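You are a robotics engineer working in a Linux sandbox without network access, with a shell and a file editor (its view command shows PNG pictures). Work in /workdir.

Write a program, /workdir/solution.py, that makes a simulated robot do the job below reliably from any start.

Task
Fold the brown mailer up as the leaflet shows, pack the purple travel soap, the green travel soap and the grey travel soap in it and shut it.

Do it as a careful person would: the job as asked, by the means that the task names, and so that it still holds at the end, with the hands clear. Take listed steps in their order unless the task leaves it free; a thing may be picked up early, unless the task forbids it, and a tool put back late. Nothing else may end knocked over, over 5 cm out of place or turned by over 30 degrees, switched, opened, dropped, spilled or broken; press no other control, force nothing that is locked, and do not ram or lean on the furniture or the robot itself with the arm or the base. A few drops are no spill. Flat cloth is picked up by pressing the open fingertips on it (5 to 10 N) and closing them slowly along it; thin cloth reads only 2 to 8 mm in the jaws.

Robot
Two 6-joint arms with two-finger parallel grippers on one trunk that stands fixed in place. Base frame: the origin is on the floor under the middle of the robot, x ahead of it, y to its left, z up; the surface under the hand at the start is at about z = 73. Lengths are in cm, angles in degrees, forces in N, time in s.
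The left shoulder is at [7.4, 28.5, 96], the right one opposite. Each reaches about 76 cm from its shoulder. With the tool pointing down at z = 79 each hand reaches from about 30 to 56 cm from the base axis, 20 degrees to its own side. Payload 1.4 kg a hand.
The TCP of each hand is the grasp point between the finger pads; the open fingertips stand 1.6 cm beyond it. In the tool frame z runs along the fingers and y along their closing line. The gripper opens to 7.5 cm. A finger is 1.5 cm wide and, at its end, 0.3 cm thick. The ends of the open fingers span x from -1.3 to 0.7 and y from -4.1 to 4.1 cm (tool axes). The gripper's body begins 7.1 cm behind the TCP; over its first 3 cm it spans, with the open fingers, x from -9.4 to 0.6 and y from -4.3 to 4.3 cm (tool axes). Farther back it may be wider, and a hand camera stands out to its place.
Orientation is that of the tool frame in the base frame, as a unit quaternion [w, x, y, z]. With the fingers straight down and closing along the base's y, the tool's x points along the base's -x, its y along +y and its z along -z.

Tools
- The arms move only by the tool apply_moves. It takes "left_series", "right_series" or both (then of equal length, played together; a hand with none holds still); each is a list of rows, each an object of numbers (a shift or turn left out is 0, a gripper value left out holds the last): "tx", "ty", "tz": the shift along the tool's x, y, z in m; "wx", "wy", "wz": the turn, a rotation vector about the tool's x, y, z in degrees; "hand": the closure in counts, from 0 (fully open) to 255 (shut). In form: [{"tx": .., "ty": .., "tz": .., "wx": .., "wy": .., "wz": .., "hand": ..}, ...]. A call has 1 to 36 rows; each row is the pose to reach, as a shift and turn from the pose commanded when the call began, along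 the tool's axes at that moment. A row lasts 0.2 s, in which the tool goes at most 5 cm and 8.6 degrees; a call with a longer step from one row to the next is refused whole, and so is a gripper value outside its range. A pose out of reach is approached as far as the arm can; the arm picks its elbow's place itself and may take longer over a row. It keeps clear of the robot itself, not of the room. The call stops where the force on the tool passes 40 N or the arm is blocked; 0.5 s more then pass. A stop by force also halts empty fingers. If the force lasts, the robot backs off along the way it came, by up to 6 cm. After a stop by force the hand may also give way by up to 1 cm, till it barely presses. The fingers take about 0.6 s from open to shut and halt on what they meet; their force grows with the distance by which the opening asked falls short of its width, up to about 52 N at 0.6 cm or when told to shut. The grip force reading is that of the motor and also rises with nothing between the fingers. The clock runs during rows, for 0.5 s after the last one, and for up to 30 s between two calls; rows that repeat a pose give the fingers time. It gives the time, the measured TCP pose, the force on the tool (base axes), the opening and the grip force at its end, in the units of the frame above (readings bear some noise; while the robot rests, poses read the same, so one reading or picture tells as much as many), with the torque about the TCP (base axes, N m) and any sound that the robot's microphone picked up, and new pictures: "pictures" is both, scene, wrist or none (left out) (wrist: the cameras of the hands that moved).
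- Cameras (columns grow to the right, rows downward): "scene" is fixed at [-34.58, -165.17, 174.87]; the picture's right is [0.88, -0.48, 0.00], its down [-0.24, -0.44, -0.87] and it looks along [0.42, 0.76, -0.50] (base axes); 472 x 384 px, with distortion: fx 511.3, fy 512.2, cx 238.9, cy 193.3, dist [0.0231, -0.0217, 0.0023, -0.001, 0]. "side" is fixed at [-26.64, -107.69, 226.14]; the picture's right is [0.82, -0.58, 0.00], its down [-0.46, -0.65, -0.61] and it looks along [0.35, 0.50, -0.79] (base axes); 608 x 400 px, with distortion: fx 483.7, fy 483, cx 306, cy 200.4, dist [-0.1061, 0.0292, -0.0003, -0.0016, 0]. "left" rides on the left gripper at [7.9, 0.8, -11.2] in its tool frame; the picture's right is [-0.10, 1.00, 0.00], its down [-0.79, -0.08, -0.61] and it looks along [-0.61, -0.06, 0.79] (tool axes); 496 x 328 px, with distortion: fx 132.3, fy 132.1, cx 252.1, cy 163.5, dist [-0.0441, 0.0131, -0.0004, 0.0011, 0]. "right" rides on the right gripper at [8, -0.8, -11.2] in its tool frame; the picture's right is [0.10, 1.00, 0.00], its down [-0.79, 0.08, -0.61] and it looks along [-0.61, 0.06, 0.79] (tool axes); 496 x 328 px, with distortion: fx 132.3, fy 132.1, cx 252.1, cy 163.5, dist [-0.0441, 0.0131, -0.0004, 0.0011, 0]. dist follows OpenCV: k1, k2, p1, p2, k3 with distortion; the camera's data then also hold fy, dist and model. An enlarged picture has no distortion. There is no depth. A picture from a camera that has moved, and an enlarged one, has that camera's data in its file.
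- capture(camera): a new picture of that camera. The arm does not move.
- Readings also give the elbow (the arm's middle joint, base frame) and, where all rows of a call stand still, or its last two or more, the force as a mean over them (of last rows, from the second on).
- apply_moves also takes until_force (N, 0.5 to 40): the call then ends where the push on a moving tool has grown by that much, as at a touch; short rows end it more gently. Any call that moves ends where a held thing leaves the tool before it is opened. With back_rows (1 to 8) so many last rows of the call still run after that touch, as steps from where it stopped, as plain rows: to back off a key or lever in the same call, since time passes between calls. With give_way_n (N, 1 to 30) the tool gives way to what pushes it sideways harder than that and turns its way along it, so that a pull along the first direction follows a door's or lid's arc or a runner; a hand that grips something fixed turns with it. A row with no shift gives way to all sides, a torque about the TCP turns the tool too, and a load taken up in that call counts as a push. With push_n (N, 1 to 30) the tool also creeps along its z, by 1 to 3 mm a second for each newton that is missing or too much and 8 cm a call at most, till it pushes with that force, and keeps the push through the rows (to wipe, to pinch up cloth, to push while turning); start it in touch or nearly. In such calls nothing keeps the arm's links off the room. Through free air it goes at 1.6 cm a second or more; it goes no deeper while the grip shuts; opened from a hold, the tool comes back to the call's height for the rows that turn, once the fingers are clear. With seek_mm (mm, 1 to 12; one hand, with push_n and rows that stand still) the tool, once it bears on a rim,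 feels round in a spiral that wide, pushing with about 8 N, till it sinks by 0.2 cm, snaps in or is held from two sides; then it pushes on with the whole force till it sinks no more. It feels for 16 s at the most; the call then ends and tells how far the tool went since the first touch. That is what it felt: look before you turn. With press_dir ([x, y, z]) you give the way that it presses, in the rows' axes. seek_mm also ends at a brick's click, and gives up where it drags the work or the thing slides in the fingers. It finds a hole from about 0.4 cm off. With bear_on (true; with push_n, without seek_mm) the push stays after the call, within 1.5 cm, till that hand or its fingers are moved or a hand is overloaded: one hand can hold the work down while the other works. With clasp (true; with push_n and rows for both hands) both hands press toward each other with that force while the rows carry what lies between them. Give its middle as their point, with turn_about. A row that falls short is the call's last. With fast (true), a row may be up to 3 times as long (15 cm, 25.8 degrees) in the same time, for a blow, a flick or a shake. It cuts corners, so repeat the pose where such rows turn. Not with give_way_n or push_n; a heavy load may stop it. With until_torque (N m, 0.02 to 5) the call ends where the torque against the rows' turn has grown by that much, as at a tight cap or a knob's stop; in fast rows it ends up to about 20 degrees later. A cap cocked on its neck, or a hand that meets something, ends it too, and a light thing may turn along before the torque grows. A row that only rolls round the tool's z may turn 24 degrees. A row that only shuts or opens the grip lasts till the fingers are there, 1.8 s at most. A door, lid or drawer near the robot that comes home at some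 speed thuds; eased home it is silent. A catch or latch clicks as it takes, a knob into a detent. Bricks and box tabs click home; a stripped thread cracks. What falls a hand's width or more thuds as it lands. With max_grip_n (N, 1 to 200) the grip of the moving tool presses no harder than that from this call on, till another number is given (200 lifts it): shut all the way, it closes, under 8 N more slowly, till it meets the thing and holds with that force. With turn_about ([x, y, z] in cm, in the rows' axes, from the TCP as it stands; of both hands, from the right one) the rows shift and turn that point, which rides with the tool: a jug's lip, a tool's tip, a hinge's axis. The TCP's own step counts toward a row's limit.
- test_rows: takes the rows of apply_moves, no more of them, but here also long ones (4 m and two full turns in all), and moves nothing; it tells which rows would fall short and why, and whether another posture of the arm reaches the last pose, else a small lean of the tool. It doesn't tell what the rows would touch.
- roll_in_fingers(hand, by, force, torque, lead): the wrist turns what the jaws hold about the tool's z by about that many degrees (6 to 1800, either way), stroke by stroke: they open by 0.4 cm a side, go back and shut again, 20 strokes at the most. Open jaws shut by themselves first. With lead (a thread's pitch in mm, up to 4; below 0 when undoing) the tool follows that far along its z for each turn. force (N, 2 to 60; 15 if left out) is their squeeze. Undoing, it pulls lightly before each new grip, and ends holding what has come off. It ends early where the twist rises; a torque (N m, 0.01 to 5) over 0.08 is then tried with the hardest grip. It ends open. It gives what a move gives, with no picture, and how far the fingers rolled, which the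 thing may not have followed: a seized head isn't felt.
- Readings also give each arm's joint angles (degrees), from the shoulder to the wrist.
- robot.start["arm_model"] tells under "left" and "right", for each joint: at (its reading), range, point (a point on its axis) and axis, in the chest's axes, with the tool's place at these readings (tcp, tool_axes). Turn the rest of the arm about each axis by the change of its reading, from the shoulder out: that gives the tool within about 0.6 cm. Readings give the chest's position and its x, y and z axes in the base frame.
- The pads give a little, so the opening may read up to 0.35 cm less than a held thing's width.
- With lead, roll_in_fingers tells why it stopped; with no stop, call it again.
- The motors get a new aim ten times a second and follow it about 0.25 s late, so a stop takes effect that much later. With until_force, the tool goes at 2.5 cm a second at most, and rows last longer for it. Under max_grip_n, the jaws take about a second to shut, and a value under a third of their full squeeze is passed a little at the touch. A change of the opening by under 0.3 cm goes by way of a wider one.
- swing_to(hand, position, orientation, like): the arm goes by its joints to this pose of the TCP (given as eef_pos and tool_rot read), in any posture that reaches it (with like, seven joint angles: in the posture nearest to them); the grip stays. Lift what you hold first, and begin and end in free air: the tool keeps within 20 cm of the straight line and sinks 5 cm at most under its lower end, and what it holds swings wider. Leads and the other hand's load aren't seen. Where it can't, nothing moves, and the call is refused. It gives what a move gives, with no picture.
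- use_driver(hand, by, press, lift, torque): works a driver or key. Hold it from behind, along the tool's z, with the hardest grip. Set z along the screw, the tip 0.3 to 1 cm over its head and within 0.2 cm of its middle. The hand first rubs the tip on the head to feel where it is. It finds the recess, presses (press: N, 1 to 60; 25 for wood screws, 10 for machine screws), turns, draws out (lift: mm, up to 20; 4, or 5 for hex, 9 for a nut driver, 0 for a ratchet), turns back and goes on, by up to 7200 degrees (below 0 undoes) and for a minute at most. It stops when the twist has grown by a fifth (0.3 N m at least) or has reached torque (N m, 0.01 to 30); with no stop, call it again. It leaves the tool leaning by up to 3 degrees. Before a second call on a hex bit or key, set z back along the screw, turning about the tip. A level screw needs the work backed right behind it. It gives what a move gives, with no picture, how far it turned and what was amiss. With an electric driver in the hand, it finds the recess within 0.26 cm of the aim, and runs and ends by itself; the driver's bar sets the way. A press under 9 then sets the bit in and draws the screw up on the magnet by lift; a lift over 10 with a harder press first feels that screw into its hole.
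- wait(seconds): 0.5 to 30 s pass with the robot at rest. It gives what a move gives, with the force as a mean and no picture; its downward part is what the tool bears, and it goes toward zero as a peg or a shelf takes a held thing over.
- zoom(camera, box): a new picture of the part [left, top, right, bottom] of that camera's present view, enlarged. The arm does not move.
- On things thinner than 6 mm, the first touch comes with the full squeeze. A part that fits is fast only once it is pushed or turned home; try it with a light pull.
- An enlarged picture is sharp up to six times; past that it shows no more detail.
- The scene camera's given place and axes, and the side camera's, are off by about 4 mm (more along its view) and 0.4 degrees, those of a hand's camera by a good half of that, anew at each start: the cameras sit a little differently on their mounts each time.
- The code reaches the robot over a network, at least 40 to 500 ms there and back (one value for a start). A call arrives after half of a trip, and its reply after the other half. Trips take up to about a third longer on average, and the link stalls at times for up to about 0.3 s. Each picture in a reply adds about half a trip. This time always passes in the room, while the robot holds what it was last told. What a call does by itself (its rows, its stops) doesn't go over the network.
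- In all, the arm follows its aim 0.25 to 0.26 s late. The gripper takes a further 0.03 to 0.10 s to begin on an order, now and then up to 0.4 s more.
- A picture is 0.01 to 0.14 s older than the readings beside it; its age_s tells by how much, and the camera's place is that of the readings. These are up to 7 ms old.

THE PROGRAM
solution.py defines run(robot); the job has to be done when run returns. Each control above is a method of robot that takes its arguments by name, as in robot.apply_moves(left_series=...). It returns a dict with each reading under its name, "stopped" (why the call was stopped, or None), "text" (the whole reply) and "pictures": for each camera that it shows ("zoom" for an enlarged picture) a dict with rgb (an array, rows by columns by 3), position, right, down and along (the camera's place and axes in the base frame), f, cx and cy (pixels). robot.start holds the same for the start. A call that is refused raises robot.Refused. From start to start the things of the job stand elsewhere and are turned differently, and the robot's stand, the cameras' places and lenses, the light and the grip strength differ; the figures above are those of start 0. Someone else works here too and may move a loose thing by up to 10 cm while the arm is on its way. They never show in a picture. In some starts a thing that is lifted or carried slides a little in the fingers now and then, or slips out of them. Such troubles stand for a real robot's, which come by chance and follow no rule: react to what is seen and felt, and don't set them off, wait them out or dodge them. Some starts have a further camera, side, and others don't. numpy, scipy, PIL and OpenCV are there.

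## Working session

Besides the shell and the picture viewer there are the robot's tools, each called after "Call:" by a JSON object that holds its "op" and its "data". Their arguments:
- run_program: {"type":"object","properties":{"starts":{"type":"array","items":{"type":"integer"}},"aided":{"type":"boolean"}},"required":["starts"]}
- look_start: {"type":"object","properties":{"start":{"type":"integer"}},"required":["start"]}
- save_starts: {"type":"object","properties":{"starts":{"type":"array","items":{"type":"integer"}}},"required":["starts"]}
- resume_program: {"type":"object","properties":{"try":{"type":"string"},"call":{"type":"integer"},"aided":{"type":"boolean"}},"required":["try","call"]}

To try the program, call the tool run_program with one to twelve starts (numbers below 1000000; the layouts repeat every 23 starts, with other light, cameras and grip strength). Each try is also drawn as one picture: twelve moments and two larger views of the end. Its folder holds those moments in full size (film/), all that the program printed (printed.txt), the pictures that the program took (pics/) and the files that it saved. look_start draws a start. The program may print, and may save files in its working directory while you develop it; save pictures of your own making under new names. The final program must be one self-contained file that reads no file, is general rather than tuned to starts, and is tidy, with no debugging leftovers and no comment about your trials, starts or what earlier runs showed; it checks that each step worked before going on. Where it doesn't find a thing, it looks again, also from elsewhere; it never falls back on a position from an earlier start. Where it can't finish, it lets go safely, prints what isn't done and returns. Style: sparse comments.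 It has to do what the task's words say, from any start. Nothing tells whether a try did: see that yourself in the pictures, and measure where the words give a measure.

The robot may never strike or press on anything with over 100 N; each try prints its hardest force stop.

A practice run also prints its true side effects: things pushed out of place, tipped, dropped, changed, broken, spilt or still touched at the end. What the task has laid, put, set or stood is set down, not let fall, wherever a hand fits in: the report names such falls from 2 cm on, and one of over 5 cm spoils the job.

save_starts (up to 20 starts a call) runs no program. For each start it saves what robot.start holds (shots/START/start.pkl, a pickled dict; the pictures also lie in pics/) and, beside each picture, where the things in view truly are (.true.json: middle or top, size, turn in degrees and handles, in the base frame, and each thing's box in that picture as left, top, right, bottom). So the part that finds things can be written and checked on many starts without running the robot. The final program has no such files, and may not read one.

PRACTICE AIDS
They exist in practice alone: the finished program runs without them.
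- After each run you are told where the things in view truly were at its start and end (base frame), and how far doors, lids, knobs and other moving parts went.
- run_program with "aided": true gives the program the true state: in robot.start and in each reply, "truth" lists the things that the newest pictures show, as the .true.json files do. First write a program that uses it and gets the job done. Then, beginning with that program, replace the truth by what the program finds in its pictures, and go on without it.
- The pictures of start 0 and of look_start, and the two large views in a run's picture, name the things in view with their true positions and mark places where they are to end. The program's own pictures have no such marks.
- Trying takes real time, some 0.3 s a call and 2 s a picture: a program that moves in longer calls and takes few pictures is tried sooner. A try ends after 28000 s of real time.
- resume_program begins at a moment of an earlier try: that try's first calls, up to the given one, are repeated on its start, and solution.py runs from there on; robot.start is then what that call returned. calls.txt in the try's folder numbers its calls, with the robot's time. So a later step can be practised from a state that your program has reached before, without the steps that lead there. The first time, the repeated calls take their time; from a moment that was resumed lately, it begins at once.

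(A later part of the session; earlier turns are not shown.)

```bash
cd /workdir; cat src/f_fold.py src/g_lid.py src/x_lab.py
```

```text
from e_motion import *

SIDE_OF = {1: 'right', -1: 'left'}
LETTER = {1: 'R', -1: 'L'}
PALM = np.array([0.6, 0, -7.1])


def heading(T):
    return np.degrees(np.arctan2(T[1, 0], T[0, 0]))


def wrap(degrees):
    return (degrees + 180) % 360 - 180


def on_table(x, y, yaw):
    return pose([x, y, TABLE], rot(UP, yaw))


def on_wall(k, angle, x, r, off):
    """A point of the front (k = -1) or back wall: r from its crease, off outside its middle plane."""
    c, s = np.cos(np.radians(angle)), np.sin(np.radians(angle))
    return np.array([x, k * (5.4 + r * c + off * s), CARD / 2 + r * s - off * c])


def slant(azimuth, dip):
    a, d = np.radians([azimuth, dip])
    return np.array([np.cos(a) * np.cos(d), np.sin(a) * np.cos(d), -np.sin(d)])


def facing(k, azimuth, dip, roll):
    """A hand's axes: it points along the slant, and its camera is rolled away from below. k = -1 mirrors it."""
    R = axes(slant(azimuth, dip), slant(azimuth, dip + 90)) @ rot(UP, roll)
    return axes(R[:, 2] * [k, 1, 1], R[:, 0] * [k, 1, 1])


class Folder(Rig):
    """The single folds. Poses are written for the box's right side; k = -1 mirrors them."""

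    def tool(self, k, point, z, x, tip=TIP):
        m = np.array([k, 1, 1])
        return self.sight.box @ tip_at(m * point, axes(m * z, m * x), tip)

    def push(self, k, force):
        return self.sight.box[:3, :3] @ (np.array([k, 1, 1]) * force)

    def park(self, side):
        k = 1 if side == 'left' else -1
        self.travel(side, pose([33, 31 * k, 93], axes([0.35, -0.35 * k, -1], [-1, 0.5 * k, 0])))

    def drag(self, goal, force=6.0):
        """One stroke with a fingertip of each hand on the card."""
        box = self.sight.box
        angle = wrap(heading(goal) - heading(box))
        spots, R = {}, {}
        for side, k in zip(SIDES, (1, -1)):
            spots[side] = apply(inv(box), box[:3, 3] + rot(UP, -angle / 2) @ [0, 11.5 * k, 0.25])
            R[side] = axes([0.45, -0.6 * k, -1], [-1, 0, 0])
            self.travel(side, tip_at(apply(box, spots[side]) + 2.5 * UP, R[side]), 0)

        def play(stages, speed=1.2):
            return self.together({s: [self.aim(s, tip_at(p, R[s]), f) for p, f in stages(s)] for s in SIDES}, speed=speed)

        def tips():
            return {s: apply(self.where(s), TIP) * [1, 1, 0] + (TABLE + 0.25) * UP for s in SIDES}

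        play(lambda s: [(apply(box, spots[s]) + h * UP, -f * force * UP) for h, f in ((0, 0), (0, 1))], 0.4)
        spots = {s: apply(inv(box), p) for s, p in tips().items()}
        count = 2 + int(max(gap(box, goal)[0], abs(angle) / 5) / 1.0)
        play(lambda s: [(apply(blend(box, goal, u), spots[s]), -force * UP) for u in np.linspace(0, 1, count)])
        lead = {s: np.zeros(3) for s in SIDES}
        for _ in range(4):
            miss = {s: apply(goal, spots[s]) - p for s, p in tips().items()}
            self.note('miss', [m.round(2) for m in miss.values()])
            if max(map(np.linalg.norm, miss.values())) < 0.4:
                break
            play(lambda s: [(apply(goal, spots[s]) + lead[s] + u * miss[s], -force * UP) for u in (0.33, 0.67, 1)])
            lead = {s: lead[s] + miss[s] for s in SIDES}
        now = tips()
        play(lambda s: [(apply(goal, spots[s]) + lead[s] + u * (now[s] - apply(goal, spots[s]) - lead[s]), -force * UP)
                        for u in (0.3, 0.6, 1)] + [(now[s] + h * UP, -f * force * UP) for h, f in ((0, 0.5), (0, 0), (1.5, 0), (4, 0))])
        self.sight.box = goal

    def carry(self, side, grasp, goal):
        self.travel(side, pose(6 * UP) @ grasp, OPEN)
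        self.move(side, [self.aim(side, grasp)])
        self.jaws(side, 0, grip=15)
        self.move(side, [self.aim(side, pose(5 * UP) @ T) for T in (grasp, goal)] + [self.aim(side, goal)], speed=3)
        self.jaws(side, OPEN)
        self.move(side, [self.aim(side, pose(6 * UP) @ goal)])

    def pry(self, x, last, dwell):
        """One fingertip pins the front crease; the other grips the wall's edge and lifts it by friction."""
        arm, flat = self.arms['right'], self.sight.angles['front'] < 8
        level, share = (-2.2, 0.3) if flat else (2, 1)
        axis, out = -self.sight.box[:3, 0], -self.sight.box[:3, 1]

        def tip(which=1.0):
            return np.array([0.55, -which * (self.width('right') / 2 + 0.1), 1.5])

        def jaws_at(height):
            R = rot([-1, 0, 0], level)
            return self.tool(1, [x, -5.55 if flat else -5.3, height], R @ [-0.5, 0, -1], R @ [1, 0, 0], [0.55, -3.85, 1.5])

        def bear(T, which, force=20):
            return arm.within(arm.pressing(T, tip(which), -force * UP))

        def state(tag):
            self.note(tag, self.tip_in_box('right', tip()).round(2), self.tip_in_box('right', tip(-1)).round(2), self.width('right'))

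        self.travel('right', jaws_at(2.5 if flat else 5), OPEN)
        self.look(['right'], 0.7, {'front': 3})
        self.settle('right', jaws_at(1.3))
        self.move('right', [pose(-UP) @ self.command['right'], bear(self.sight.aim('right', jaws_at(0.1)), share)], speed=0.45)
        for left in (2, 1, 0):
            for _ in range(2 * flat):
                self.move('right', [bear(self.reading('right'), share)])
            self.jaws('right', 5.0, grip=10)
            state('shut')
            short = OPEN - self.width('right')
            if not (flat and left and 0.42 < short < 1.8):
                break
            T = self.reading('right')
            raised, step = turn(apply(T, tip(-1)), axis, -4) @ T, pose(-out * short / 2)
            self.move('right', [bear(raised, -1, 14), bear(step @ raised, -1, 14)], [5.0, OPEN], speed=0.8)
            self.move('right', [bear(step @ T, share)], speed=0.8)
        T = self.reading('right')
        self.move('right', [bear(turn(apply(T, tip()), axis, a) @ T, 1) for a in np.r_[0:6:2, np.linspace(10, last, 7)]], speed=1.3)
        held = self.width('right') > 5.5 and not self.reply['stopped']
        state('HELD' if held else 'LOST')
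        self.mark('rolled')
        if held and dwell:
            self.wait(dwell)
        self.jaws('right', OPEN)
        T = self.reading('right')
        self.move('right', [T, pose(2 * UP) @ T, pose(6 * UP - 3 * T[:3, 2]) @ T])
        return held

    def spot(self, k, point, attitude, tip=TIP):
        return self.sight.box @ tip_at(np.array([k, 1, 1]) * point, facing(k, *attitude), tip)

    def lead(self, k, path, attitude, force=(0, 0, 0), speed=1.2, **options):
        """Leads the fingertips through points of the box's frame."""
        side = SIDE_OF[k]
        attitude, force = np.broadcast_to(attitude, (len(path), 3)), np.broadcast_to(force, (len(path), 3))
        return self.move(side, [self.aim(side, self.spot(k, p, a), self.push(k, f)) for p, a, f in zip(path, attitude, force)],
                         speed=speed, **options)

    def hold(self, k, spot, attitude, force, height=1.0):
        point = np.array([*spot, CARD])
        back = -slant(*attitude[:2])
        self.travel(SIDE_OF[k], self.spot(k, point + height * UP + 3 * back, attitude), 0)
        self.lead(k, [point + height * UP], attitude)
        self.lead(k, [point - 0.2 * UP, point], attitude, [0 * UP, -force * UP], 0.5)
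        self.held = k, point, attitude
        self.brace = SIDE_OF[k], self.spot(k, point, attitude), -force * UP

    def unhold(self):
        k, point, attitude = self.held
        self.lead(k, [point, point + UP - 5 * slant(*attitude[:2])], attitude)

    def tip_in_box(self, side, tip=TIP):
        return apply(inv(self.sight.box) @ self.where(side), tip)

    def press(self, side, stages, speed=1.2, openings=None):
        """Leads one hand through poses at which it exerts forces, while the holding hand bears against them."""
        holder, T, force = self.brace
        return self.together({side: [self.aim(side, P, f) for P, f in stages],
                              holder: [self.aim(holder, T, force - f * [1, 1, 0]) for _, f in stages]},
                             {} if openings is None else {side: openings}, speed)

    def bend(self, side, stage, angles, dwell, limit=16):
        """Folds a panel against a load that is learnt on the way. stage(angle) gives pose, normal and expected load."""
        extra = 0.0
        for i, angle in enumerate(np.r_[angles, [angles[-1]] * 4]):
            T, normal, load = stage(angle)
            self.press(side, [(T, normal * (load + extra))])
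            lag = (apply(T, TIP) - apply(self.where(side), TIP)) @ normal
            self.note(round(angle), self.tip_in_box(side).round(1), round(lag, 2), round(load + extra, 1), self.tip_in_box(other(side)).round(1))
            if i % 3 == 2:
                self.mark('%d' % angle)
            if angle == angles[-1] and lag < 0.2:
                break
            give = normal @ np.linalg.solve(self.arms[side].stiffness(T, TIP), normal)
            extra = np.clip(extra + np.clip(0.7 * lag / give, -2, 2), -load, limit - load)
        self.wait(dwell)
        self.mark('peak')
        back = [stage(a) for a in np.linspace(angle, 0.6 * angle - 15, 9)]
        self.press(side, [(T, n * (load + extra) * max(0, 1 - i / 6)) for i, (T, n, _) in enumerate(back)])

    def wall_stage(self, k, wall, x, attitudes):
        def stage(angle):
            attitude = [np.interp(angle, list(attitudes), v) for v in zip(*attitudes.values())]
            normal = self.push(k, on_wall(wall, angle, 0, 0, 0) - on_wall(wall, angle, 0, 0, 1))
            return self.spot(k, on_wall(wall, angle, x, 6.1, 0.35), attitude), normal, 2 + angle / 25
        return stage

    def under_lid(self):
        rest, presser, rod = self.sight.angles['front'], (85, 66, 0), (75 - heading(self.sight.box), 18, 90)
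        arc = [on_wall(-1, a, 0, 5.3, -0.25) for a in np.linspace(rest + 8, 0, 7)]
        self.travel('right', self.spot(1, [4, 32, 3], rod), 0)
        self.travel('left', self.spot(-1, arc[0] + 4 * UP, presser), 0)
        self.lead(-1, arc[:1], presser)
        self.lead(-1, arc, presser, np.outer(np.linspace(0, 4, 7), -UP), 0.3)
        self.lead(1, [[1.5, 15.5, 2.2]], rod)
        self.mark('under', 'right')
        self.lead(-1, arc[::-1] + [arc[0] + 3 * UP], presser, speed=0.8)
        self.hold(-1, (-1, -1.5), (90, 52, 90), 17, 3)
        self.mark('holding', 'left')

    def finish_front(self):
        self.hold(1, (5.5, 3.9), (140, 66, -42), 10)
        stage = self.wall_stage(-1, -1, -2.5, {30: (100, 19, 90), 95: (100, 21, 90), 148: (105, 30, 90)})
        start = self.sight.angles['front']
        self.travel('left', pose(-3 * self.sight.box[:3, 1]) @ stage(start - 6)[0], 0)
        self.bend('left', stage, np.linspace(start - 6, 152, 11), 12)
        self.lead(-1, [[-3.9, -12, 8]], (90, 30, 90))
        self.mark('front')
        self.lead(1, [[5.5, 3.9, CARD], [5.5, 3, 4], [6, 1, 11]], self.held[2])

    def grip_front(self, k, dip=65, x=4.5):
        side, attitude = SIDE_OF[k], (180, dip, 0)
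        grasp = self.spot(k, [x, -5.4, 4.5], attitude)
        self.travel(side, self.spot(k, [x, -6, 9], attitude), 4.5)
        self.lead(k, [[x, -5.8, 4.5]], attitude)
        self.move(side, [self.aim(side, grasp)], 0, grip=200)
        self.wait(1)
        self.gripped = side, inv(self.sight.box) @ grasp

    def shift_box(self, goal, press=1.5, lean=0):
        side, grasp = self.gripped
        box, grasp = self.sight.box, turn([0, -5.4, 0], [1, 0, 0], lean) @ grasp
        self.move(side, [self.aim(side, blend(box, goal, u) @ grasp, -press * UP) for u in np.linspace(0, 1, 7)[1:]])
        self.sight.box = goal
        self.brace = side, goal @ grasp, -press * UP

    def let_go(self):
        side, grasp = self.gripped
        self.jaws(side, 3.5)
        self.move(side, [self.aim(side, pose(5 * UP) @ self.sight.box @ grasp)])

    def fold_ear(self, k, wall, peak=150):
        angle = self.sight.angles['back' if wall > 0 else 'front']
        attitude = (188, 27, 90) if wall > 0 else (172, 27, 90)

        def point(a, r=3.8, off=0.6):
            c, s = np.cos(np.radians(a)), np.sin(np.radians(a))
            return on_wall(wall, angle, 10 + r * c + off * s, 1.3, off * c - r * s)

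        def stage(a, load):
            return self.spot(k, point(a), attitude), self.push(k, unit(point(a, off=0) - point(a))) * load

        self.travel(SIDE_OF[k], self.spot(k, point(0, 7, 2.5), attitude), 0)
        self.lead(k, [point(0, 3.8, 2), point(0)], attitude)
        self.press(SIDE_OF[k], [stage(a, min(2.5, a / 20)) for a in np.linspace(0, peak, 12)])
        self.wait(3)
        self.mark('ear peak', SIDE_OF[k])
        self.press(SIDE_OF[k], [stage(a, 0) for a in (110, 90, 70)])
        self.lead(k, [point(40, 5.5), point(30, 8)], attitude)

    def jaw_pose(self, k, point, dip, opening=0, lean=27):
        """The hand points in at the side wall, jaws above each other, with the lower fingertip at the point."""
        z = slant(180, dip) + [0, np.tan(np.radians(lean)), 0]
        return self.tool(k, point, z, np.array([0, -1.0, 0]), TIP - [0, k * (opening / 2 + 0.15), 0])

    def under_side(self, k):
        side, flat = SIDE_OF[k], self.sight.box
        self.travel(side, self.jaw_pose(k, [29, -3.5, 1.5], 24), 0)
        self.shift_box(flat @ turn([-k * 10.33, 0, 0], [0, -k, 0], 16), 0)
        tilted, self.sight.box = self.sight.box, flat
        self.mark('tilt')
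        self.move(side, [self.aim(side, self.jaw_pose(k, [21, -2, 1.3], 23))])
        self.sight.box = tilted
        self.shift_box(flat, 9, 8)
        self.mark('lowered', side)

    def side_sweep(self, k, stages, y=-0.5, lean=27):
        """stages: the outer wall's angle, the lower fingertip's height on it, the hand's dip, its push and its opening."""
        poses = []
        for angle, r, dip, load, opening in stages:
            c, s = np.cos(np.radians(angle)), np.sin(np.radians(angle))
            poses.append((self.jaw_pose(k, [10.33 + r * c + 0.3 * s, y, 0.15 + r * s - 0.3 * c], dip, opening, lean),
                          self.push(k, [-s * load, 0, c * load])))
        self.press(SIDE_OF[k], poses, openings=[s[-1] for s in stages])
        self.mark(str(stages[-1]), SIDE_OF[k])

    def raise_side(self, k):
        side = SIDE_OF[k]
        self.side_sweep(k, [(12, 8, 23, 1, 0), (20, 6.2, 23, 1, 0), (40, 6, 23, 2, 0), (60, 6, 24, 2, 0), (75, 6, 25, 2.5, 0), (90, 6, 27, 3, 0)])

    def leave_side(self, k):
        self.side_sweep(k, [(70, 6, 25, 1.5, 0), (50, 6, 23, 0.5, 0), (35, 7, 23, 0, 0)])
        self.move(SIDE_OF[k], [self.aim(SIDE_OF[k], self.jaw_pose(k, [23, -1, 4], 24))], speed=3)
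        self.sight.angles['outer' + LETTER[k]] = 48

    def roll_side(self, k):
        """Rolls the inner wall over between the open jaws, and keeps the double wall pinched."""
        side = SIDE_OF[k]
        self.travel(side, self.jaw_pose(k, [23, -1, 2], 24), 0)
        self.side_sweep(k, [(15, 8.5, 24, 0, 0), (25, 6.5, 24, 0, 2), (45, 5.5, 24, 0.5, 6), (60, 5.5, 24, 1, 6), (75, 5.5, 26, 1.5, 6),
                            (90, 5.5, 30, 2, 6), (90, 5.5, 45, 2, 6), (90, 5.5, 65, 2, 6)])
        self.side_sweep(k, [(90, 5.5, 78, 2, 6.6), (90, 4.3, 90, 1, 6.2), (90, 3, 90, 0, 5.2), (90, 2, 90, 0, 3.9)], 1.0, 32)
        self.side_sweep(k, [(90, 1.5, 90, 0, 2.4), (90, 1.3, 90, 0, 1.6)], 1.5, 36)
        self.sight.angles.update({'outer' + LETTER[k]: 90, 'top' + LETTER[k]: 80, 'inner' + LETTER[k]: 100,
                                  'ear_f' + LETTER[k]: 90, 'ear_b' + LETTER[k]: 90})
        self.clamp_side(k)

    def bear_on_side(self, k, force, opening, grip=None):
        side, seat = SIDE_OF[k], self.jaw_pose(k, [10.33, 1.5, 1.3], 90, 0.4, 36)
        self.move(side, [self.aim(side, seat, -force * UP, PALM, (13, 22))], opening, 0.8, grip)
        self.brace = side, seat, -force * UP
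        self.clicks += self.reply['text'].count('click')
        self.mark('f%d %s' % (force, opening), side)

    def clamp_side(self, k):
        self.bear_on_side(k, 0, 0, 200)
        self.bear_on_side(k, 0, 1.4)
        self.bear_on_side(k, 8, 1.4)
        self.bear_on_side(k, 8, 0, 8)

    def seat_side(self, k):
        """Presses the top down with the palm; the tabs click as the jaws let the inner wall slide."""
        self.clicks = 0
        for attempt in range(3):
            if attempt:
                self.clamp_side(k)
            self.bear_on_side(k, 29, 0)
            self.bear_on_side(k, 29, 1.4)
            self.bear_on_side(k, 8, 1.4)
            if self.clicks >= 2:
                self.bear_on_side(k, 8, 0, 30)
                return True

    def right_back_wall(self, k):
        """Pinches this side's back ear and draws the back wall upright by it."""
        side, angle = SIDE_OF[k], self.sight.angles['back']

        def pinch(x, r=2.5):
            return self.jaw_pose(k, on_wall(1, angle, x + 0.15, r, -3.0), 90, 0, 12)

        self.travel(side, pinch(11, 9), 4.5)
        self.move(side, [self.aim(side, T) for T in (pinch(11), pinch(10))], [4.5, 2])
        self.jaws(side, 0)
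        self.mark('pinched', side)
        box = self.sight.box
        T = box @ turn([0, 5.4, 0], [1, 0, 0], 88.5 - angle) @ inv(box) @ pinch(10)
        self.move(side, [self.aim(side, T)])
        self.brace = side, T, 0 * UP
        self.mark('back', side)

    def mark(self, *a):
        pass

    def note(self, *a):
        pass
from f_fold import *

SOAP = np.array([9.1, 5.0, 1.8])


class Closer(Folder):
    """Packs the mailer and shuts it."""

    def free_side(self, k):
        side = SIDE_OF[k]
        self.bear_on_side(k, 0, 2.4)
        T = self.where(side)
        self.move(side, [self.aim(side, pose(d * UP - d * T[:3, 2] / 2) @ T) for d in (2, 7)], speed=2)

    def soap_grasp(self, soap, flip):
        return soap @ tip_at([0, 0, -0.25], axes(-UP, [flip, 0, 0]), np.array([-1, 0, 1.5]))

    def pack(self, side, soap, level):
        arm = self.arms[side]
        place = self.sight.box @ pose([0, 0.3, CARD + (level + 0.5) * SOAP[2]])
        grasp, goal = (max((self.soap_grasp(T, f) for f in (1, -1)), key=lambda G: arm.solve(G)[1]) for T in (soap, place))
        self.travel(side, pose(6 * UP) @ grasp, OPEN)
        self.move(side, [self.aim(side, grasp)])
        self.jaws(side, 0, grip=15)
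        self.carrying = True
        self.move(side, [self.aim(side, pose(10 * UP) @ grasp)], speed=3)
        self.travel(side, pose((10 - level * SOAP[2]) * UP) @ goal)
        self.settle(side, pose((9 - level * SOAP[2]) * UP) @ goal)
        self.move(side, [self.aim(side, pose(-0.2 * UP) @ goal)])
        self.mark('placed', side)
        self.carrying = False
        self.jaws(side, 5.8)
        self.move(side, [self.aim(side, pose((10 - level * SOAP[2]) * UP) @ goal)], speed=2.5)
        self.mark('out', side)

    def panel(self, name, **angles):
        return self.sight.box @ panel_frames({**self.sight.angles, **angles})[name]

    def fold_wing(self, k, peak=162):
        """One finger leads the wing round; the other stays behind the lid, and the jaws press the fold."""
        side, lid, m = SIDE_OF[k], self.panel('lid'), np.array([k, 1, 1])
        z = rot([0, 1, 0], -15) @ [-np.cos(0.35), -np.sin(0.35), 0]
        R = axes(m * z, m * (rot([0, 1, 0], -15) @ [np.sin(0.35), -np.cos(0.35), 0]))
        front = np.sign(R[2, 1])

        def stage(angle, load, d=4.4, off=0.35, room=0.8):
            c, s = np.cos(np.radians(angle)), np.sin(np.radians(angle))
            point = m * [9.22 + d * c + off * s, 18.6, CARD / 2 + d * s - off * c]
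            opening = max(0, (point - m * [9.22, 18.6, 0]) @ R[:, 1] * front - 0.15 + room)
            T = lid @ tip_at(point, R, TIP + [0, front * (opening / 2 + 0.15), 0])
            return T, lid[:3, :3] @ (m * [-s, 0, c]) * load, opening

        def run(stages):
            self.press(side, [s[:2] for s in stages], openings=[s[2] for s in stages])

        self.travel(side, stage(0, 0, 8.5, 2.2)[0], 0)
        run([stage(0, 0, 4.4, 2.2), stage(0, 0)] + [stage(a, 0.6 + a / 60) for a in range(15, 61, 15)])
        self.mark('60', side)
        run([stage(a, 0.6 + a / 60) for a in range(75, 106, 15)] + [stage(120, 2.6, 5), stage(135, 2.6, 5.5)])
        self.mark('135', side)
        run([(T, self.push(k, [-2, 0, 0]), w) for T, _, w in (stage(150, 0, 5.2, 0.15, 0.3), stage(peak, 0, 5, 0.15, 0))])
        self.mark('peak', side)
        run([stage(a, 0, 5) for a in (140, 120, 100, 80)] + [stage(50, 0, 7)])
        self.mark('off', side)
        self.sight.angles['wing' + LETTER[k]] = 90

    def crease_tuck(self, k, peak=100):
        """Pinches the tuck and turns it down."""
        side = SIDE_OF[k]

        def pinch(angle, d=3.5, behind=0):
            F = self.panel('tuck', tuck=angle)
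            return F @ tip_at([k * 2, 23.18 + d, CARD / 2 - behind], axes([-0.8 * k, -1, 0], [k, 0, 0]))

        self.travel(side, pinch(30, 8, 2), OPEN)
        self.move(side, [self.aim(side, pinch(30, 3.5, 2))])
        self.mark('around', side)
        self.move(side, [self.aim(side, pinch(30, 3.5, b)) for b in (1, 0)], [3, 0], 0.3, 20)
        self.mark('pinched', side)
        self.move(side, [self.aim(side, pinch(a)) for a in np.linspace(30, peak, 8)])
        self.mark('peak', side)
        rest = 0.62 * (peak - 14)
        self.move(side, [self.aim(side, pinch(a)) for a in np.linspace(peak, rest, 5)])
        self.jaws(side, 4)
        self.move(side, [self.aim(side, pinch(rest, 10))])
        self.sight.angles['tuck'] = rest
        self.mark('off', side)

    def shut_lid(self, k):
        """Leads lid and tuck down between the open jaws till the tuck is behind the front wall."""
        side, back = SIDE_OF[k], self.sight.angles['back']

        def ridge(rise, tuck, lift=0, free=0, a=2.5, b=4.3):
            angles = {**self.sight.angles, 'lid': 180 - back - rise, 'tuck': tuck}
            F = panel_frames(angles)
            front, rear = apply(F['tuck'], [0, 23.18 + b, -lift]), apply(F['lid'], [0, 23.18 - a, -lift - free])
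            line = unit(rear - front)
            dip = min(np.degrees(np.arctan2(line[1], line[2])), np.interp(rise, [55, 108], [78, 52]))
            R = axes(slant(90, dip) - [0.5 * k, 0, 0], [k, 0, 0])
            up = np.sign(R[1, 1])
            opening = min(OPEN, (rear - front) @ R[:, 1] * up)
            return self.sight.box @ tip_at(front, R, TIP - [0, up * opening / 2, 0]), opening

        def run(stages, force=0):
            self.move(side, [self.aim(side, T, -force * UP) for T, _ in stages], [w for _, w in stages], 1.0, 200)
            self.mark(str(len(stages)), side)

        rise, tuck = 180 - back - self.sight.angles['lid'], self.sight.angles['tuck']
        self.travel(side, ridge(rise, tuck, 2, 9)[0], OPEN)
        run([ridge(r, t, 0, 9) for r, t in zip(np.linspace(rise, 60, 6), np.linspace(tuck, tuck + 12, 6))])
        run([ridge(52, 75, 0, 2), ridge(48, 90, 0, 0.5), ridge(47, 102), ridge(46, 112)])
        run([ridge(r, 112) for r in (40, 35, 30, 26)], 1)
        self.state = ridge
import pickle,json,os
from e_motion import *
from x_dev import say,true_angles,true_base,SHORT
from c_vis0 import true_box
class Counted:
    def __init__(s,robot,n=0): s.r=robot;s.n=n;s.start=robot.start;s.Refused=robot.Refused;s.truth={};s.loud=True
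    def __getattr__(s,k):
        f=getattr(s.r,k)
        def g(**kw):
            s.n+=1;r=f(**kw)
            extra=[l for l in r['text'].split('\n') if l and not l.startswith(('t:','stops so far','left_','right_','chest','left joints allow','right joints allow'))]
            if k!='zoom' and k!='capture' and (extra or r['stopped']): say('   !',s.n,k,' | '.join(extra) or r['stopped'])
            s.last=r
            if r.get('truth'): s.truth.update(true_angles(r));s.things=r['truth']
            return r
        return g
def save(job,name):
    r=job.robot;job.robot=None
    pickle.dump((r.n,job),open(name+'.pkl','wb'));job.robot=r
    say('== checkpoint',name,r.n,'t',job.reply['t'])
def restore(robot,path):
    n,job=pickle.load(open('/workdir/runs/'+path+'.pkl','rb'));job.robot=Counted(robot,n);job.__class__=Closer
    if os.environ.get('DRY'): robot.T=dict(job.command);robot.w=dict(job.opening);job.reply=robot.reply()
    if not hasattr(job,'adrift'): job.adrift=set(SIDES)
    if not hasattr(job,'carrying'): job.carrying=False
    return job
def yaw_of(B): return np.degrees(np.arctan2(B[1,0],B[0,0]))
def snap(job,tag,cam='scene',at=(0,3,4),size=50,keys=None):
    r=job.robot;r.truth={}
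    P=apply(job.sight.box,np.array(at)+np.array([[1,0,0],[-1,0,0],[0,1,0],[0,-1,0],[0,0,.6],[0,0,-.3]])*size*0.4)
    v=job.picture(cam,P)
    if v is not None:
        os.makedirs('snaps',exist_ok=True)
        im=v.picture['rgb'].copy();cv2.putText(im,'%d %s'%(r.n,tag),(4,16),0,0.55,(255,255,0),1,cv2.LINE_AA)
        cv2.imwrite('snaps/%04d.png'%r.n,im[...,::-1])
    b=true_base(r.last)
    say('#',r.n,tag,b and (b[0][:2],b[0][2],b[1],b[2]),{k:round(v) for k,v in r.truth.items() if abs(v)>0.6 and (not keys or k in keys)})
def tipinfo(job,side,tip=TIP):
    B=job.sight.box
    return 'tip',apply(inv(B)@job.where(side),tip).round(2),'F',(B[:3,:3].T@job.arms[side].exerted(job.command[side],job.reading(side),tip)).round(1),'w',job.width(side)
def sync(job,cams=('scene','side')):
    """Takes box pose and fold angles from the truth."""
    for c in cams:
        if c in job.fixed:
            r=job.robot.capture(camera=c)
            if true_base(r): job.sight.box=true_box(r['truth'])
            job.sight.angles.update(true_angles(r))
from g_lid import *
CAM=dict(cam='scene',at=(0,3,4),size=50)
def _mark(job,tag,side=None,tip=TIP):
    snap(job,tag,**CAM)
    if side: say('     ',*tipinfo(job,side,tip))
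Folder.mark=_mark
Folder.note=lambda j,*a: say('     ',*a)

def closeup(job,side,tag,tip,size=9,keys=None):
    r=job.robot;r.truth={}
    P=apply(job.where(side),np.array(tip)+np.array([[1,0,0],[-1,0,0],[0,1,0],[0,-1,0]])*size*0.2)
    v=job.picture(side,P);os.makedirs('snaps',exist_ok=True)
    im=v.picture['rgb'].copy();im=(255*(im/255.)**.7).astype(np.uint8);cv2.putText(im,'%s'%(tag),(4,36),0,0.7,(255,255,0),2,cv2.LINE_AA)
    cv2.imwrite('snaps/%04d.png'%r.n,im[...,::-1])
    say('#',r.n,tag,{k:round(v) for k,v in r.truth.items() if abs(v)>0.6 and (not keys or k in keys)},*tipinfo(job,side,tip),job.reply[side+'_grip_force'])
def check(job,names=('left','right','scene'),slide=1.0,doubts={}):
    r=job.robot;r.truth={}
    f=job.look(names,slide,doubts);S=job.sight;b=true_base(r.last)
    say('  look',S.box[:2,3].round(2),round(heading(S.box),1),'true',b and (b[0][:2],b[1]),'share %.2f'%f.share,{k:(round(S.angles[k]),round(f.doubts[k]),r.truth.get(k) and round(r.truth[k])) for k in doubts})
    return f
```

```bash
cd /workdir; cat solution.py; cat src/x_dev.py src/c_vis0.py dry.py show.sh tools.py lay.py; ls runs | tail -5; ls shots/0 shots/0/pics; cat shots/0/pics/*scene.true.json | head -60
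```

```text
import sys
sys.path.insert(0,'/workdir/src')
from x_lab import *
DRY=os.environ.get('DRY')
CAM.update(cam='scene',at=(0,0,6),size=32,keys=['front','back','lid','tuck','wingL','wingR'])
W={'back':5,'lid':5,'front':3}
def run(robot):
    j=restore(robot,'077_start14/entered');S=j.sight;k=1;side='right'
    S.box=on_table(44.1,0.7,-91);S.angles.update(back=91,lid=52,tuck=121,wingR=89,wingL=89)
    def ridge(rise,tuck,w=None,a=2.5,b=3.5):
        F=panel_frames({**S.angles,'lid':89-rise,'tuck':tuck})
        front,rear=apply(F['tuck'],[0,23.18+b,0]),apply(F['lid'],[0,23.18-a,0])
        R=axes(slant(90,45)-[.5,0,0],[1,0,0]);up=np.sign(R[1,1])
        w=w or (rear-front)@R[:,1]*up
        return S.box@tip_at(rear,R,TIP+[0,up*w/2,0]),w
    def run(st,f):
        j.move(side,[j.aim(side,T,-f*UP) for T,_ in st],[w for _,w in st],1.0);j.mark('f%d'%f,side)
    run([ridge(32,115),ridge(26,112)],4)
    run([ridge(24,110,5.5)],4)
    run([ridge(r,100,7.5) for r in (24,18,12,6,0)],5)
    run([ridge(0,100,7.5)],10)
    j.wait(3)
    run([ridge(0,100,7.5)],0)
    j.move(side,[pose(6*UP)@j.command[side]]);j.mark('off');j.park(side);j.wait(20);j.mark('later')
from a_core import *
def rows(C,Ts,hand=None):
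    out=[]
    for T in Ts:
        D=inv(C)@T; w=rotvec(D[:3,:3]); t=D[:3,3]/100
        r=dict(tx=t[0],ty=t[1],tz=t[2],wx=w[0],wy=w[1],wz=w[2])
        if hand is not None: r['hand']=hand
        out.append({k:float(v) for k,v in r.items()})
    return out
def project(cam,P):
    d=np.asarray(P,float)-cam['position']
    x=d@cam['right']/(d@cam['along']);y=d@cam['down']/(d@cam['along'])
    k1,k2,p1,p2,k3=cam.get('dist',np.zeros(5));r2=x*x+y*y;g=1+k1*r2+k2*r2*r2+k3*r2**3
    return np.stack([cam['cx']+cam['f']*(x*g+2*p1*x*y+p2*(r2+2*x*x)),cam['cy']+cam.get('fy',cam['f'])*(y*g+p1*(r2+2*y*y)+2*p2*x*y)],-1)
class Dev:
    def __init__(s,robot,cams=None):
        s.robot=robot; s.C={k:read_pose(robot.start,k) for k in SIDES}; s.last=robot.start
        s.cams=cams or robot.start['pictures']
    def go(self,s,T,hand=None,v=3,w=7,**k):
        C=self.C
        d,a=gap(C[s],T); n=int(max(d/v,a/w))+1
        return self.path(s,[blend(C[s],T,(i+1)/n) for i in range(n)],hand,**k)
    def path(self,s,Ts,hand=None,**k):
        C=self.C;T=Ts[-1]
        r=self.robot.apply_moves(**{s+'_series':rows(C[s],Ts,hand)},**k)
        C[s]=T;self.last=r
        import pickle
        with open('moves.pkl','ab') as f: pickle.dump((s,T,{k:v for k,v in r.items() if k!='pictures'}),f)
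        M=read_pose(r,s)
        if 'now the measured' in r['text'] or 'out of reach' in r['text']: C[s]=M
        extra=[l for l in r['text'].split('\n') if not l.startswith(('t:','left_','right_','chest','left joints allow','right joints allow'))]
        say(s,T[:3,3].round(2),'err',(M[:3,3]-T[:3,3]).round(2),rotvec(M[:3,:3]@T[:3,:3].T).round(1),r[s+'_ft_force'],r[s+'_gripper_width'],r['stopped'],r['t'],extra)
        return r
    def look(s,cam,P,size):
        c=s.cams[cam];uv=project(c,P);h,w=c['rgb'].shape[:2] if 'rgb' in c else c['shape']
        a=size*c['f']/np.linalg.norm(P-c['position'])/2;b=a*h/w
        u=np.clip(uv[0],a,w-a);v=np.clip(uv[1],b,h-b)
        return s.robot.zoom(camera=cam,box=[int(round(x)) for x in (u-a,v-b,u+a,v+b)])
np.set_printoptions(suppress=True,linewidth=200)
def say(*a):
    with open('log.txt','a') as f: print(*a,file=f)
SHORT={'front wall':'front','back wall':'back','lid':'lid','tuck flap':'tuck'}
for _s,_k in (('left','L'),('right','R')):
    SHORT.update({_s+' outer wall':'outer'+_k,_s+' wall top':'top'+_k,_s+' inner wall':'inner'+_k,_s+' front ear':'ear_f'+_k,_s+' back ear':'ear_b'+_k,_s+' lid wing':'wing'+_k})
def true_angles(r):
    return {SHORT[t['name'][13:]]:t['now'] for t in r.get('truth',[]) if 'now' in t}
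def true_base(r):
    m=[t for t in r.get('truth',[]) if t['name']=='brown mailer']
    return m and (m[0]['centre'],m[0]['yaw'],m[0]['tilt'])
from b_model import *
from x_dev import project
from scipy.ndimage import map_coordinates, gaussian_filter
def flat_outline(step=0.6):
    P=[];N=[]
    for name,(_,_,_,poly) in PANELS.items():
        for a,b in zip(poly,np.roll(poly,-1,0)):
            L=np.linalg.norm(b-a);n=np.array([(b-a)[1],-(b-a)[0]])/L
            k=max(1,int(L/step))
            for s in (np.arange(k)+.5)/k:
                p=a+s*(b-a)
                if not any(inside(q[3],p+n*d,0.1) for q in PANELS.values() for d in (0.4,0.8)):
                    P.append([*p,0.2]);N.append([*n,0])
    return np.array(P),np.array(N)
OP,ON=flat_outline()
def cam_pose(c): 
    R=np.column_stack([c['right'],c['down'],c['along']]);u,_,v=np.linalg.svd(R)
    return pose(c['position'],u@v)
def with_pose(c,T):
    d=dict(c);d['position']=T[:3,3];d['right'],d['down'],d['along']=T[:3,:3].T;return d
def delta(x): return pose(x[:3],Rot.from_rotvec(x[3:6],degrees=True).as_matrix())
def fit_cam(c,B,debug=False):
    im=gaussian_filter(c['rgb'].astype(float),(0.8,0.8,0));S=im.sum(2)+15
    ch=(im[...,0]-im[...,1])/S
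    T0=cam_pose(c);x=np.zeros(6);P=apply(B,OP);Q=apply(B,OP+0.1*ON)
    h,w=ch.shape
    for rad in (30,20,12,6,4,3):
        cc=with_pose(c,T0@delta(x));uv=project(cc,P);
        t=project(cc,apply(B,OP+0.1*np.cross(ON,UP)))-uv;n=np.column_stack([t[:,1],-t[:,0]]);n/=np.linalg.norm(n,axis=1)[:,None]
        n*=np.sign(np.sum(n*(project(cc,Q)-uv),1))[:,None]
        s=np.arange(-rad-3,rad+3.1,0.5)
        pts=uv[:,None]+s[None,:,None]*n[:,None]
        v=map_coordinates(ch,[pts[...,1],pts[...,0]],order=1,cval=np.nan)
        g=v[:,:-4]-v[:,4:];g=np.nan_to_num(g);sc=s[2:-2]
        lo=np.nan_to_num(v[:,12:]);hi=np.nan_to_num(v[:,:-12])
        g=g[:,4:-4];sc=sc[4:-4]
        g=np.where((hi>0.05)&(lo<-0.012),g,0)
        k=g.argmax(1);ok=(g.max(1)>0.02)&((P-cc['position'])@cc['along']>2)
        if ok.sum()<20: return None,ok.sum(),9
        wg=np.clip(g-0.5*g.max(1)[:,None],0,None)*(abs(sc[None]-sc[k][:,None])<2.6)
        off=(wg*sc).sum(1)/(wg.sum(1)+1e-9)
        tgt=uv+off[:,None]*n
        f=lambda x:np.r_[np.sum((project(with_pose(c,T0@delta(x)),P[ok])-tgt[ok])*n[ok],1),x[:3]*0.3,x[3:]*0.1]
        r=least_squares(f,x,loss='soft_l1' if rad>10 else 'cauchy',f_scale=max(rad/6,0.6));x=r.x
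    res=r.fun[:-6]
    if debug:
        return T0@delta(x),ok,res,tgt,n
    return T0@delta(x),ok.sum(),np.median(abs(res))
def true_box(things):
    A=[];Bp=[]
    m=[t for t in things if t['name']=='brown mailer'][0]
    B=pose([*m['centre'][:2],73.0],rot(UP,m['yaw']))
    ref={'front wall':(0,-9.04),'back wall':(0,9.04),'lid':(0,17.93),'':(0,0)}
    for s,k in (('left',-1),('right',1)):
        ref.update({s+' outer wall':(k*14.0,0),s+' wall top':(k*17.98,0),s+' inner wall':(k*21.9,0),s+' front ear':(k*12.4,-8.91),s+' back ear':(k*12.4,8.91)})
    for t in things:
        n=t['name'][13:]
        if t['name'].startswith('brown mailer') and n in ref and abs(t.get('now',0))<2 and t['centre'][2]<73.3: A.append([*ref[n],0]);Bp.append(t['centre'][:2])
    if len(A)<3: return B
    f=lambda x:(apply(pose([x[0],x[1],73],rot(UP,x[2])),A)[:,:2]-Bp).ravel()
    x=least_squares(f,[*m['centre'][:2],m['yaw']]).x
    return pose([x[0],x[1],73],rot(UP,x[2]))
"""Dry run of solution.py on an ideal kinematic robot without pictures."""
import sys,os,pickle,json,runpy,time
sys.path.insert(0,'/workdir/src')
from c_shape import *
class Mock:
    class Refused(Exception): pass
    def __init__(s,n):
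        s.start=pickle.load(open(f'/workdir/shots/{n}/start.pkl','rb'))
        s.start['truth']=json.load(open(f'/workdir/shots/{n}/pics/000_scene.true.json'))['things']
        s.T={k:read_pose(s.start,k) for k in SIDES};s.w={k:7.5 for k in SIDES};s.t=0;s.A={k:Arm(s.start,k) for k in SIDES}
    def reply(s):
        r=dict(stopped=None,text='',t=round(s.t,1),pictures={})
        for k in SIDES:
            x,y,z,w=Rot.from_matrix(s.T[k][:3,:3]).as_quat()
            r.update({k+'_eef_pos':s.T[k][:3,3].copy(),k+'_tool_rot':[w,x,y,z],k+'_gripper_width':s.w[k],k+'_ft_force':[0,0,0],k+'_grip_force':0,k+'_joint angles':[0]*7})
        return r
    def apply_moves(s,**kw):
        txt='';n=max(len(kw.get(k+'_series') or []) for k in SIDES);near=99
        for i in range(n-1,-1,-2):
            S=[]
            for k in SIDES:
                r=(kw.get(k+'_series') or [None]*n)[i]
                T=s.T[k] if r is None else s.T[k]@pose(100*np.array([r['tx'],r['ty'],r['tz']]),Rot.from_rotvec([r['wx'],r['wy'],r['wz']],degrees=True).as_matrix())
                S.append(arm_spheres(s.A[k],T,s.w[k])[0])
            near=min(near,mutual_distance(*S))
        if near<2.5: txt+='NEAR %.1f '%near
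        for k in SIDES:
            rows=kw.get(k+'_series')
            if not rows: continue
            assert len(rows)<=36;T0=last=s.T[k];low=99
            for r in rows:
                T=T0@pose(100*np.array([r['tx'],r['ty'],r['tz']]),Rot.from_rotvec([r['wx'],r['wy'],r['wz']],degrees=True).as_matrix())
                d,a=gap(last,T);assert d<=5 and a<=8.6,(d,a);last=T
                q,m,_=s.A[k].solve(T)
                if m<low: low,ql=m,q
            if low<3: txt+='MARGIN %s %.1f %s'%(k,low,ql.round())
            s.T[k]=T;s.w[k]=round(7.5*(1-r['hand']/255),2);n=len(rows)
        s.t+=.5+.2*n;r=s.reply();r['text']=txt;return r
    def swing_to(s,**k): return s.reply()
    def wait(s,seconds): s.t+=seconds;return s.reply()
    def capture(s,camera): return dict(stopped=None,text='',pictures={camera:s.start['pictures'][camera]})
    def zoom(s,camera,box):
        p=dict(s.start['pictures'][camera]);p['rgb']=p['rgb']*0
        if camera in SIDES:
            D=s.T[camera]@inv(read_pose(s.start,camera));p['position']=apply(D,p['position'])
            for k in ('right','down','along'): p[k]=D[:3,:3]@p[k]
        return dict(stopped=None,text='',pictures={'zoom':p})
if __name__=='__main__':
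    os.system('rm -rf /tmp/dry;mkdir -p /tmp/dry');os.chdir('/tmp/dry');os.environ['DRY']='1'
    Arm.pressing=lambda s,T,p,f,m=0:T
    m=Mock(int(sys.argv[1]));import x_lab;x_lab.MOCK=m;t=time.time()
    try: runpy.run_path('/workdir/solution.py')['run'](m)
    finally: os.system("grep -v '^#' log.txt | grep -E '!|==' | cut -c1-200 | tail -30");print('robot time',round(m.t),'cpu',round(time.time()-t))
#!/bin/bash
d=$(ls -d /workdir/runs/*/ | sort | tail -1); echo $d; sed -e ':a;N;$!ba;s/\n      tip/ tip/g' $d/log.txt | sed -E "s/'//g; s/  +/ /g; s/: / /g" | cut -c1-${C:-220} | tail -${N:-40}; tail -${P:-12} $d/printed.txt
rm -f /workdir/v.png; python3 /workdir/montage.py ${1:-4} ${2:-0.8} $(ls $d/snaps/*.png | tail -${M:-12} | head -${H:-99})
import sys,json,glob,pickle;sys.path.insert(0,'/workdir/src')
from x_dev import *
from PIL import Image
from montage import montage
def load(f):
    c=json.load(open(f[:-4]+'.json'));c={k:(np.array(v) if isinstance(v,list) else v) for k,v in c.items()}
    c['rgb']=np.array(Image.open(f).convert('RGB'));return c
def rectify(c,B,x0,x1,y0,y1,ppc,z=0.15):
    X,Y=np.meshgrid(np.arange(x0,x1,1/ppc),np.arange(y1,y0,-1/ppc))
    uv=project(c,apply(B,np.stack([X,Y,0*X+z],-1))).astype(np.float32)
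    return cv2.remap(c['rgb'],uv[...,0],uv[...,1],cv2.INTER_CUBIC)
def overlay(view):
    im=view.picture['rgb'].copy();e,off,clear=view.found
    for uv,st,o,c,f in zip(e['uv'],e['step'],off,clear,e['free']):
        col=(0,255,0) if c and abs(o)<0.15 else (255,255,0) if c else (255,0,0) if f else (0,128,255)
        cv2.circle(im,tuple(np.round(uv*4).astype(int).tolist()),4,col,-1,cv2.LINE_AA,2)
    return im
from tools import *
from c_vis0 import *
import os
ims=[];labs=[]
for s in range(23):
    best=None
    for t in (s,s+23):
        for cam in ('scene','side','left','right'):
            f=f'shots/{t}/pics/000_{cam}.png'
            if not os.path.exists(f): continue
            c=load(f);c['f']=c.get('f',c.get('fx'))
            X,Y=np.meshgrid(np.arange(-70,70,.4),np.arange(105,-5,-.4))
            P=np.stack([Y,-X,0*X+73],-1)
            uv=project(c,P).astype(np.float32);uv[(P-c['position'])@c['along']<3]=-5
            im=cv2.remap(c['rgb'],uv[...,0],uv[...,1],cv2.INTER_LINEAR)
            g=(im[...,1].astype(int)-im[...,0]>8)&(im[...,1].astype(int)-im[...,2]>8)
            sc=g.sum()*(1 if cam in('scene','side') else .5)*(1+.5*abs(c['along'][2]))
            if best is None or sc>best[0]: best=(sc,im,t,cam)
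    im=best[1].copy();B=true_box(json.load(open(glob.glob(f'shots/{s}/pics/000_scene.true.json')[0]))['things'])
    px=lambda P:np.round(np.c_[(-P[:,1]+70)/.4,(105-P[:,0])/.4]).astype(np.int32)
    for n,(_,_,_,poly) in PANELS.items(): cv2.polylines(im,[px(apply(B,np.c_[poly,0*poly[:,0]]))],True,(255,255,0),1)
    for b in ((6,30),(6,-30),(40,0)): cv2.circle(im,tuple(px(np.array([b]))[0].tolist()),3,(255,0,0),-1)
    ims.append(im);labs.append('%d %s %.0f %.0f yaw %.0f'%(s,best[3],B[0,3],B[1,3],np.degrees(np.arctan2(B[1,0],B[0,0]))))
montage(ims,'v.png',5,1,labs)
074_start14
075_start14
076_start14
077_start14
078_start14
shots/0:
pics
start.pkl

shots/0/pics:
000_left.json
000_left.png
000_left.true.json
000_right.json
000_right.png
000_right.true.json
000_scene.json
000_scene.png
000_scene.true.json
000_side.json
000_side.png
000_side.true.json
{"time_s": 0.0, "things": [{"name": "brown mailer", "centre": [37.0, -14.1, 73.1], "size": [20.6, 10.8, 0.3], "yaw": -120.0, "tilt": 0, "foot_top_z": [73.0, 73.3], "box": [190, 190, 224, 219]}, {"name": "travel soap", "centre": [26.4, 22.5, 73.9], "size": [9.1, 5.0, 1.8], "yaw": 124.0, "tilt": 0, "foot_top_z": [73.0, 74.8]}, {"name": "brown mailer inside", "top": [37.3, -14.3, 73.3], "size": [16.2, 8.1], "yaw": -120.0}, {"name": "travel soap", "centre": [52.2, 17.6, 73.9], "size": [9.1, 5.0, 1.8], "yaw": -81.0, "tilt": 0, "foot_top_z": [73.0, 74.8], "box": [196, 155, 217, 167]}, {"name": "travel soap", "centre": [30.6, -50.7, 73.9], "size": [9.1, 5.0, 1.8], "yaw": 1.0, "tilt": 0, "foot_top_z": [73.0, 74.8], "box": [224, 250, 257, 269]}, {"name": "brown mailer left front ear", "centre": [35.5, 1.1, 73.1], "handles": [[36.7, 2.5, 73.1]], "moves": "turns", "axis": [0.86, -0.5, 0.0], "pivot": [34.1, -0.8, 73.1], "now": -0.0, "shut_open":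 [90.0, 0.0], "box": [178, 184, 196, 190]}, {"name": "brown mailer front wall", "centre": [29.2, -9.5, 73.1], "moves": "turns", "axis": [0.5, 0.86, 0.0], "pivot": [32.3, -11.3, 73.1], "now": -0.0, "shut_open": [90.0, 0.0], "box": [173, 190, 196, 218]}, {"name": "brown mailer right outer wall", "centre": [29.9, -26.1, 73.1], "moves": "turns", "axis": [-0.86, 0.5, 0.0], "pivot": [31.8, -23.0, 73.1], "now": -0.0, "shut_open": [90.0, 0.0], "box": [188, 218, 221, 231]}, {"name": "brown mailer right wall top", "centre": [27.9, -29.6, 73.1], "moves": "turns", "axis": [-0.86, 0.5, 0.0], "pivot": [28.1, -29.3, 73.1], "now": 0.0, "shut_open": [90.0, 0.0], "box": [190, 230, 219, 231]}, {"name": "brown mailer left outer wall", "centre": [44.0, -2.0, 73.1], "moves": "turns", "axis": [0.86, -0.5, 0.0], "pivot": [42.2, -5.1, 73.1], "now": -0.0, "shut_open": [90.0, 0.0], "box": [195, 181, 224, 190]}, {"name": "brown mailer right front ear", "centre": [23.0, -20.3, 73.1], "handles": [[22.5, -22.0, 73.1]], "moves": "turns", "axis": [-0.86, 0.5, 0.0], "pivot": [24.0, -18.1, 73.1], "now": -0.0, "shut_open": [90.0, 0.0], "box": [179, 218, 190, 226]}, {"name": "brown mailer right back ear", "centre": [38.4, -29.2, 73.1], "handles": [[37.2, -30.6, 73.1]], "moves": "turns", "axis": [-0.86, 0.5, 0.0], "pivot": [39.8, -27.3, 73.1], "now": 0.0, "shut_open": [90.0, 0.0], "box": [221, 218, 240, 226]}, {"name": "brown mailer right inner wall", "centre": [25.9, -33.0, 73.1], "handles": [[24.5, -35.4, 73.1]], "moves": "turns", "axis": [-0.86, 0.5, 0.0], "pivot": [27.7, -29.9, 73.1], "now": 0.0, "shut_open": [90.0, 0.0], "box": [189, 230, 219, 244]}, {"name": "brown mailer left wall top", "centre": [46.0, 1.5, 73.1], "moves": "turns", "axis": [0.86, -0.5, 0.0], "pivot": [45.8, 1.2, 73.1], "now": 0.0, "shut_open":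 [90.0, 0.0], "box": [198, 180, 223, 181]}, {"name": "brown mailer left inner wall", "centre": [48.0, 4.9, 73.1], "handles": [[49.4, 7.3, 73.1]], "moves": "turns", "axis": [0.86, -0.5, 0.0], "pivot": [46.2, 1.8, 73.1], "now": 0.0, "shut_open": [90.0, 0.0], "box": [199, 172, 223, 180]}, {"name": "brown mailer back wall", "centre": [44.8, -18.6, 73.1], "moves": "turns", "axis": [-0.5, -0.86, 0.0], "pivot": [41.6, -16.8, 73.1], "now": -0.0, "shut_open": [90.0, 0.0], "box": [220, 191, 241, 219]}]}
```

```bash
cd /workdir; cat montage.py; python3 montage.py 4 1.0 $(for s in 0 3 5 8 11 19 21 27 30 33 36 38; do echo shots/$s/pics/000_scene.png; done)
```

```text
import sys
from PIL import Image, ImageDraw
def montage(files,out,cols=3,scale=1.0,labels=None):
    ims=[Image.open(f).convert('RGB') if isinstance(f,str) else Image.fromarray(f) for f in files]
    W=max(i.width for i in ims);H=max(i.height for i in ims)
    rows=(len(ims)+cols-1)//cols
    o=Image.new('RGB',(cols*W,rows*H))
    for k,i in enumerate(ims):
        o.paste(i,((k%cols)*W,(k//cols)*H))
    if scale!=1: o=o.resize((int(o.width*scale),int(o.height*scale)),Image.LANCZOS)
    d=ImageDraw.Draw(o)
    for k,f in enumerate(files):
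        lab=labels[k] if labels else (f.split('/')[-1] if isinstance(f,str) else str(k))
        d.text((int((k%cols)*W*scale)+2,int((k//cols)*H*scale)+2),lab,fill=(255,255,0))
    o.save(out)
if __name__=='__main__':
    montage(sys.argv[3:],'/workdir/v.png',int(sys.argv[1]),float(sys.argv[2]))
```

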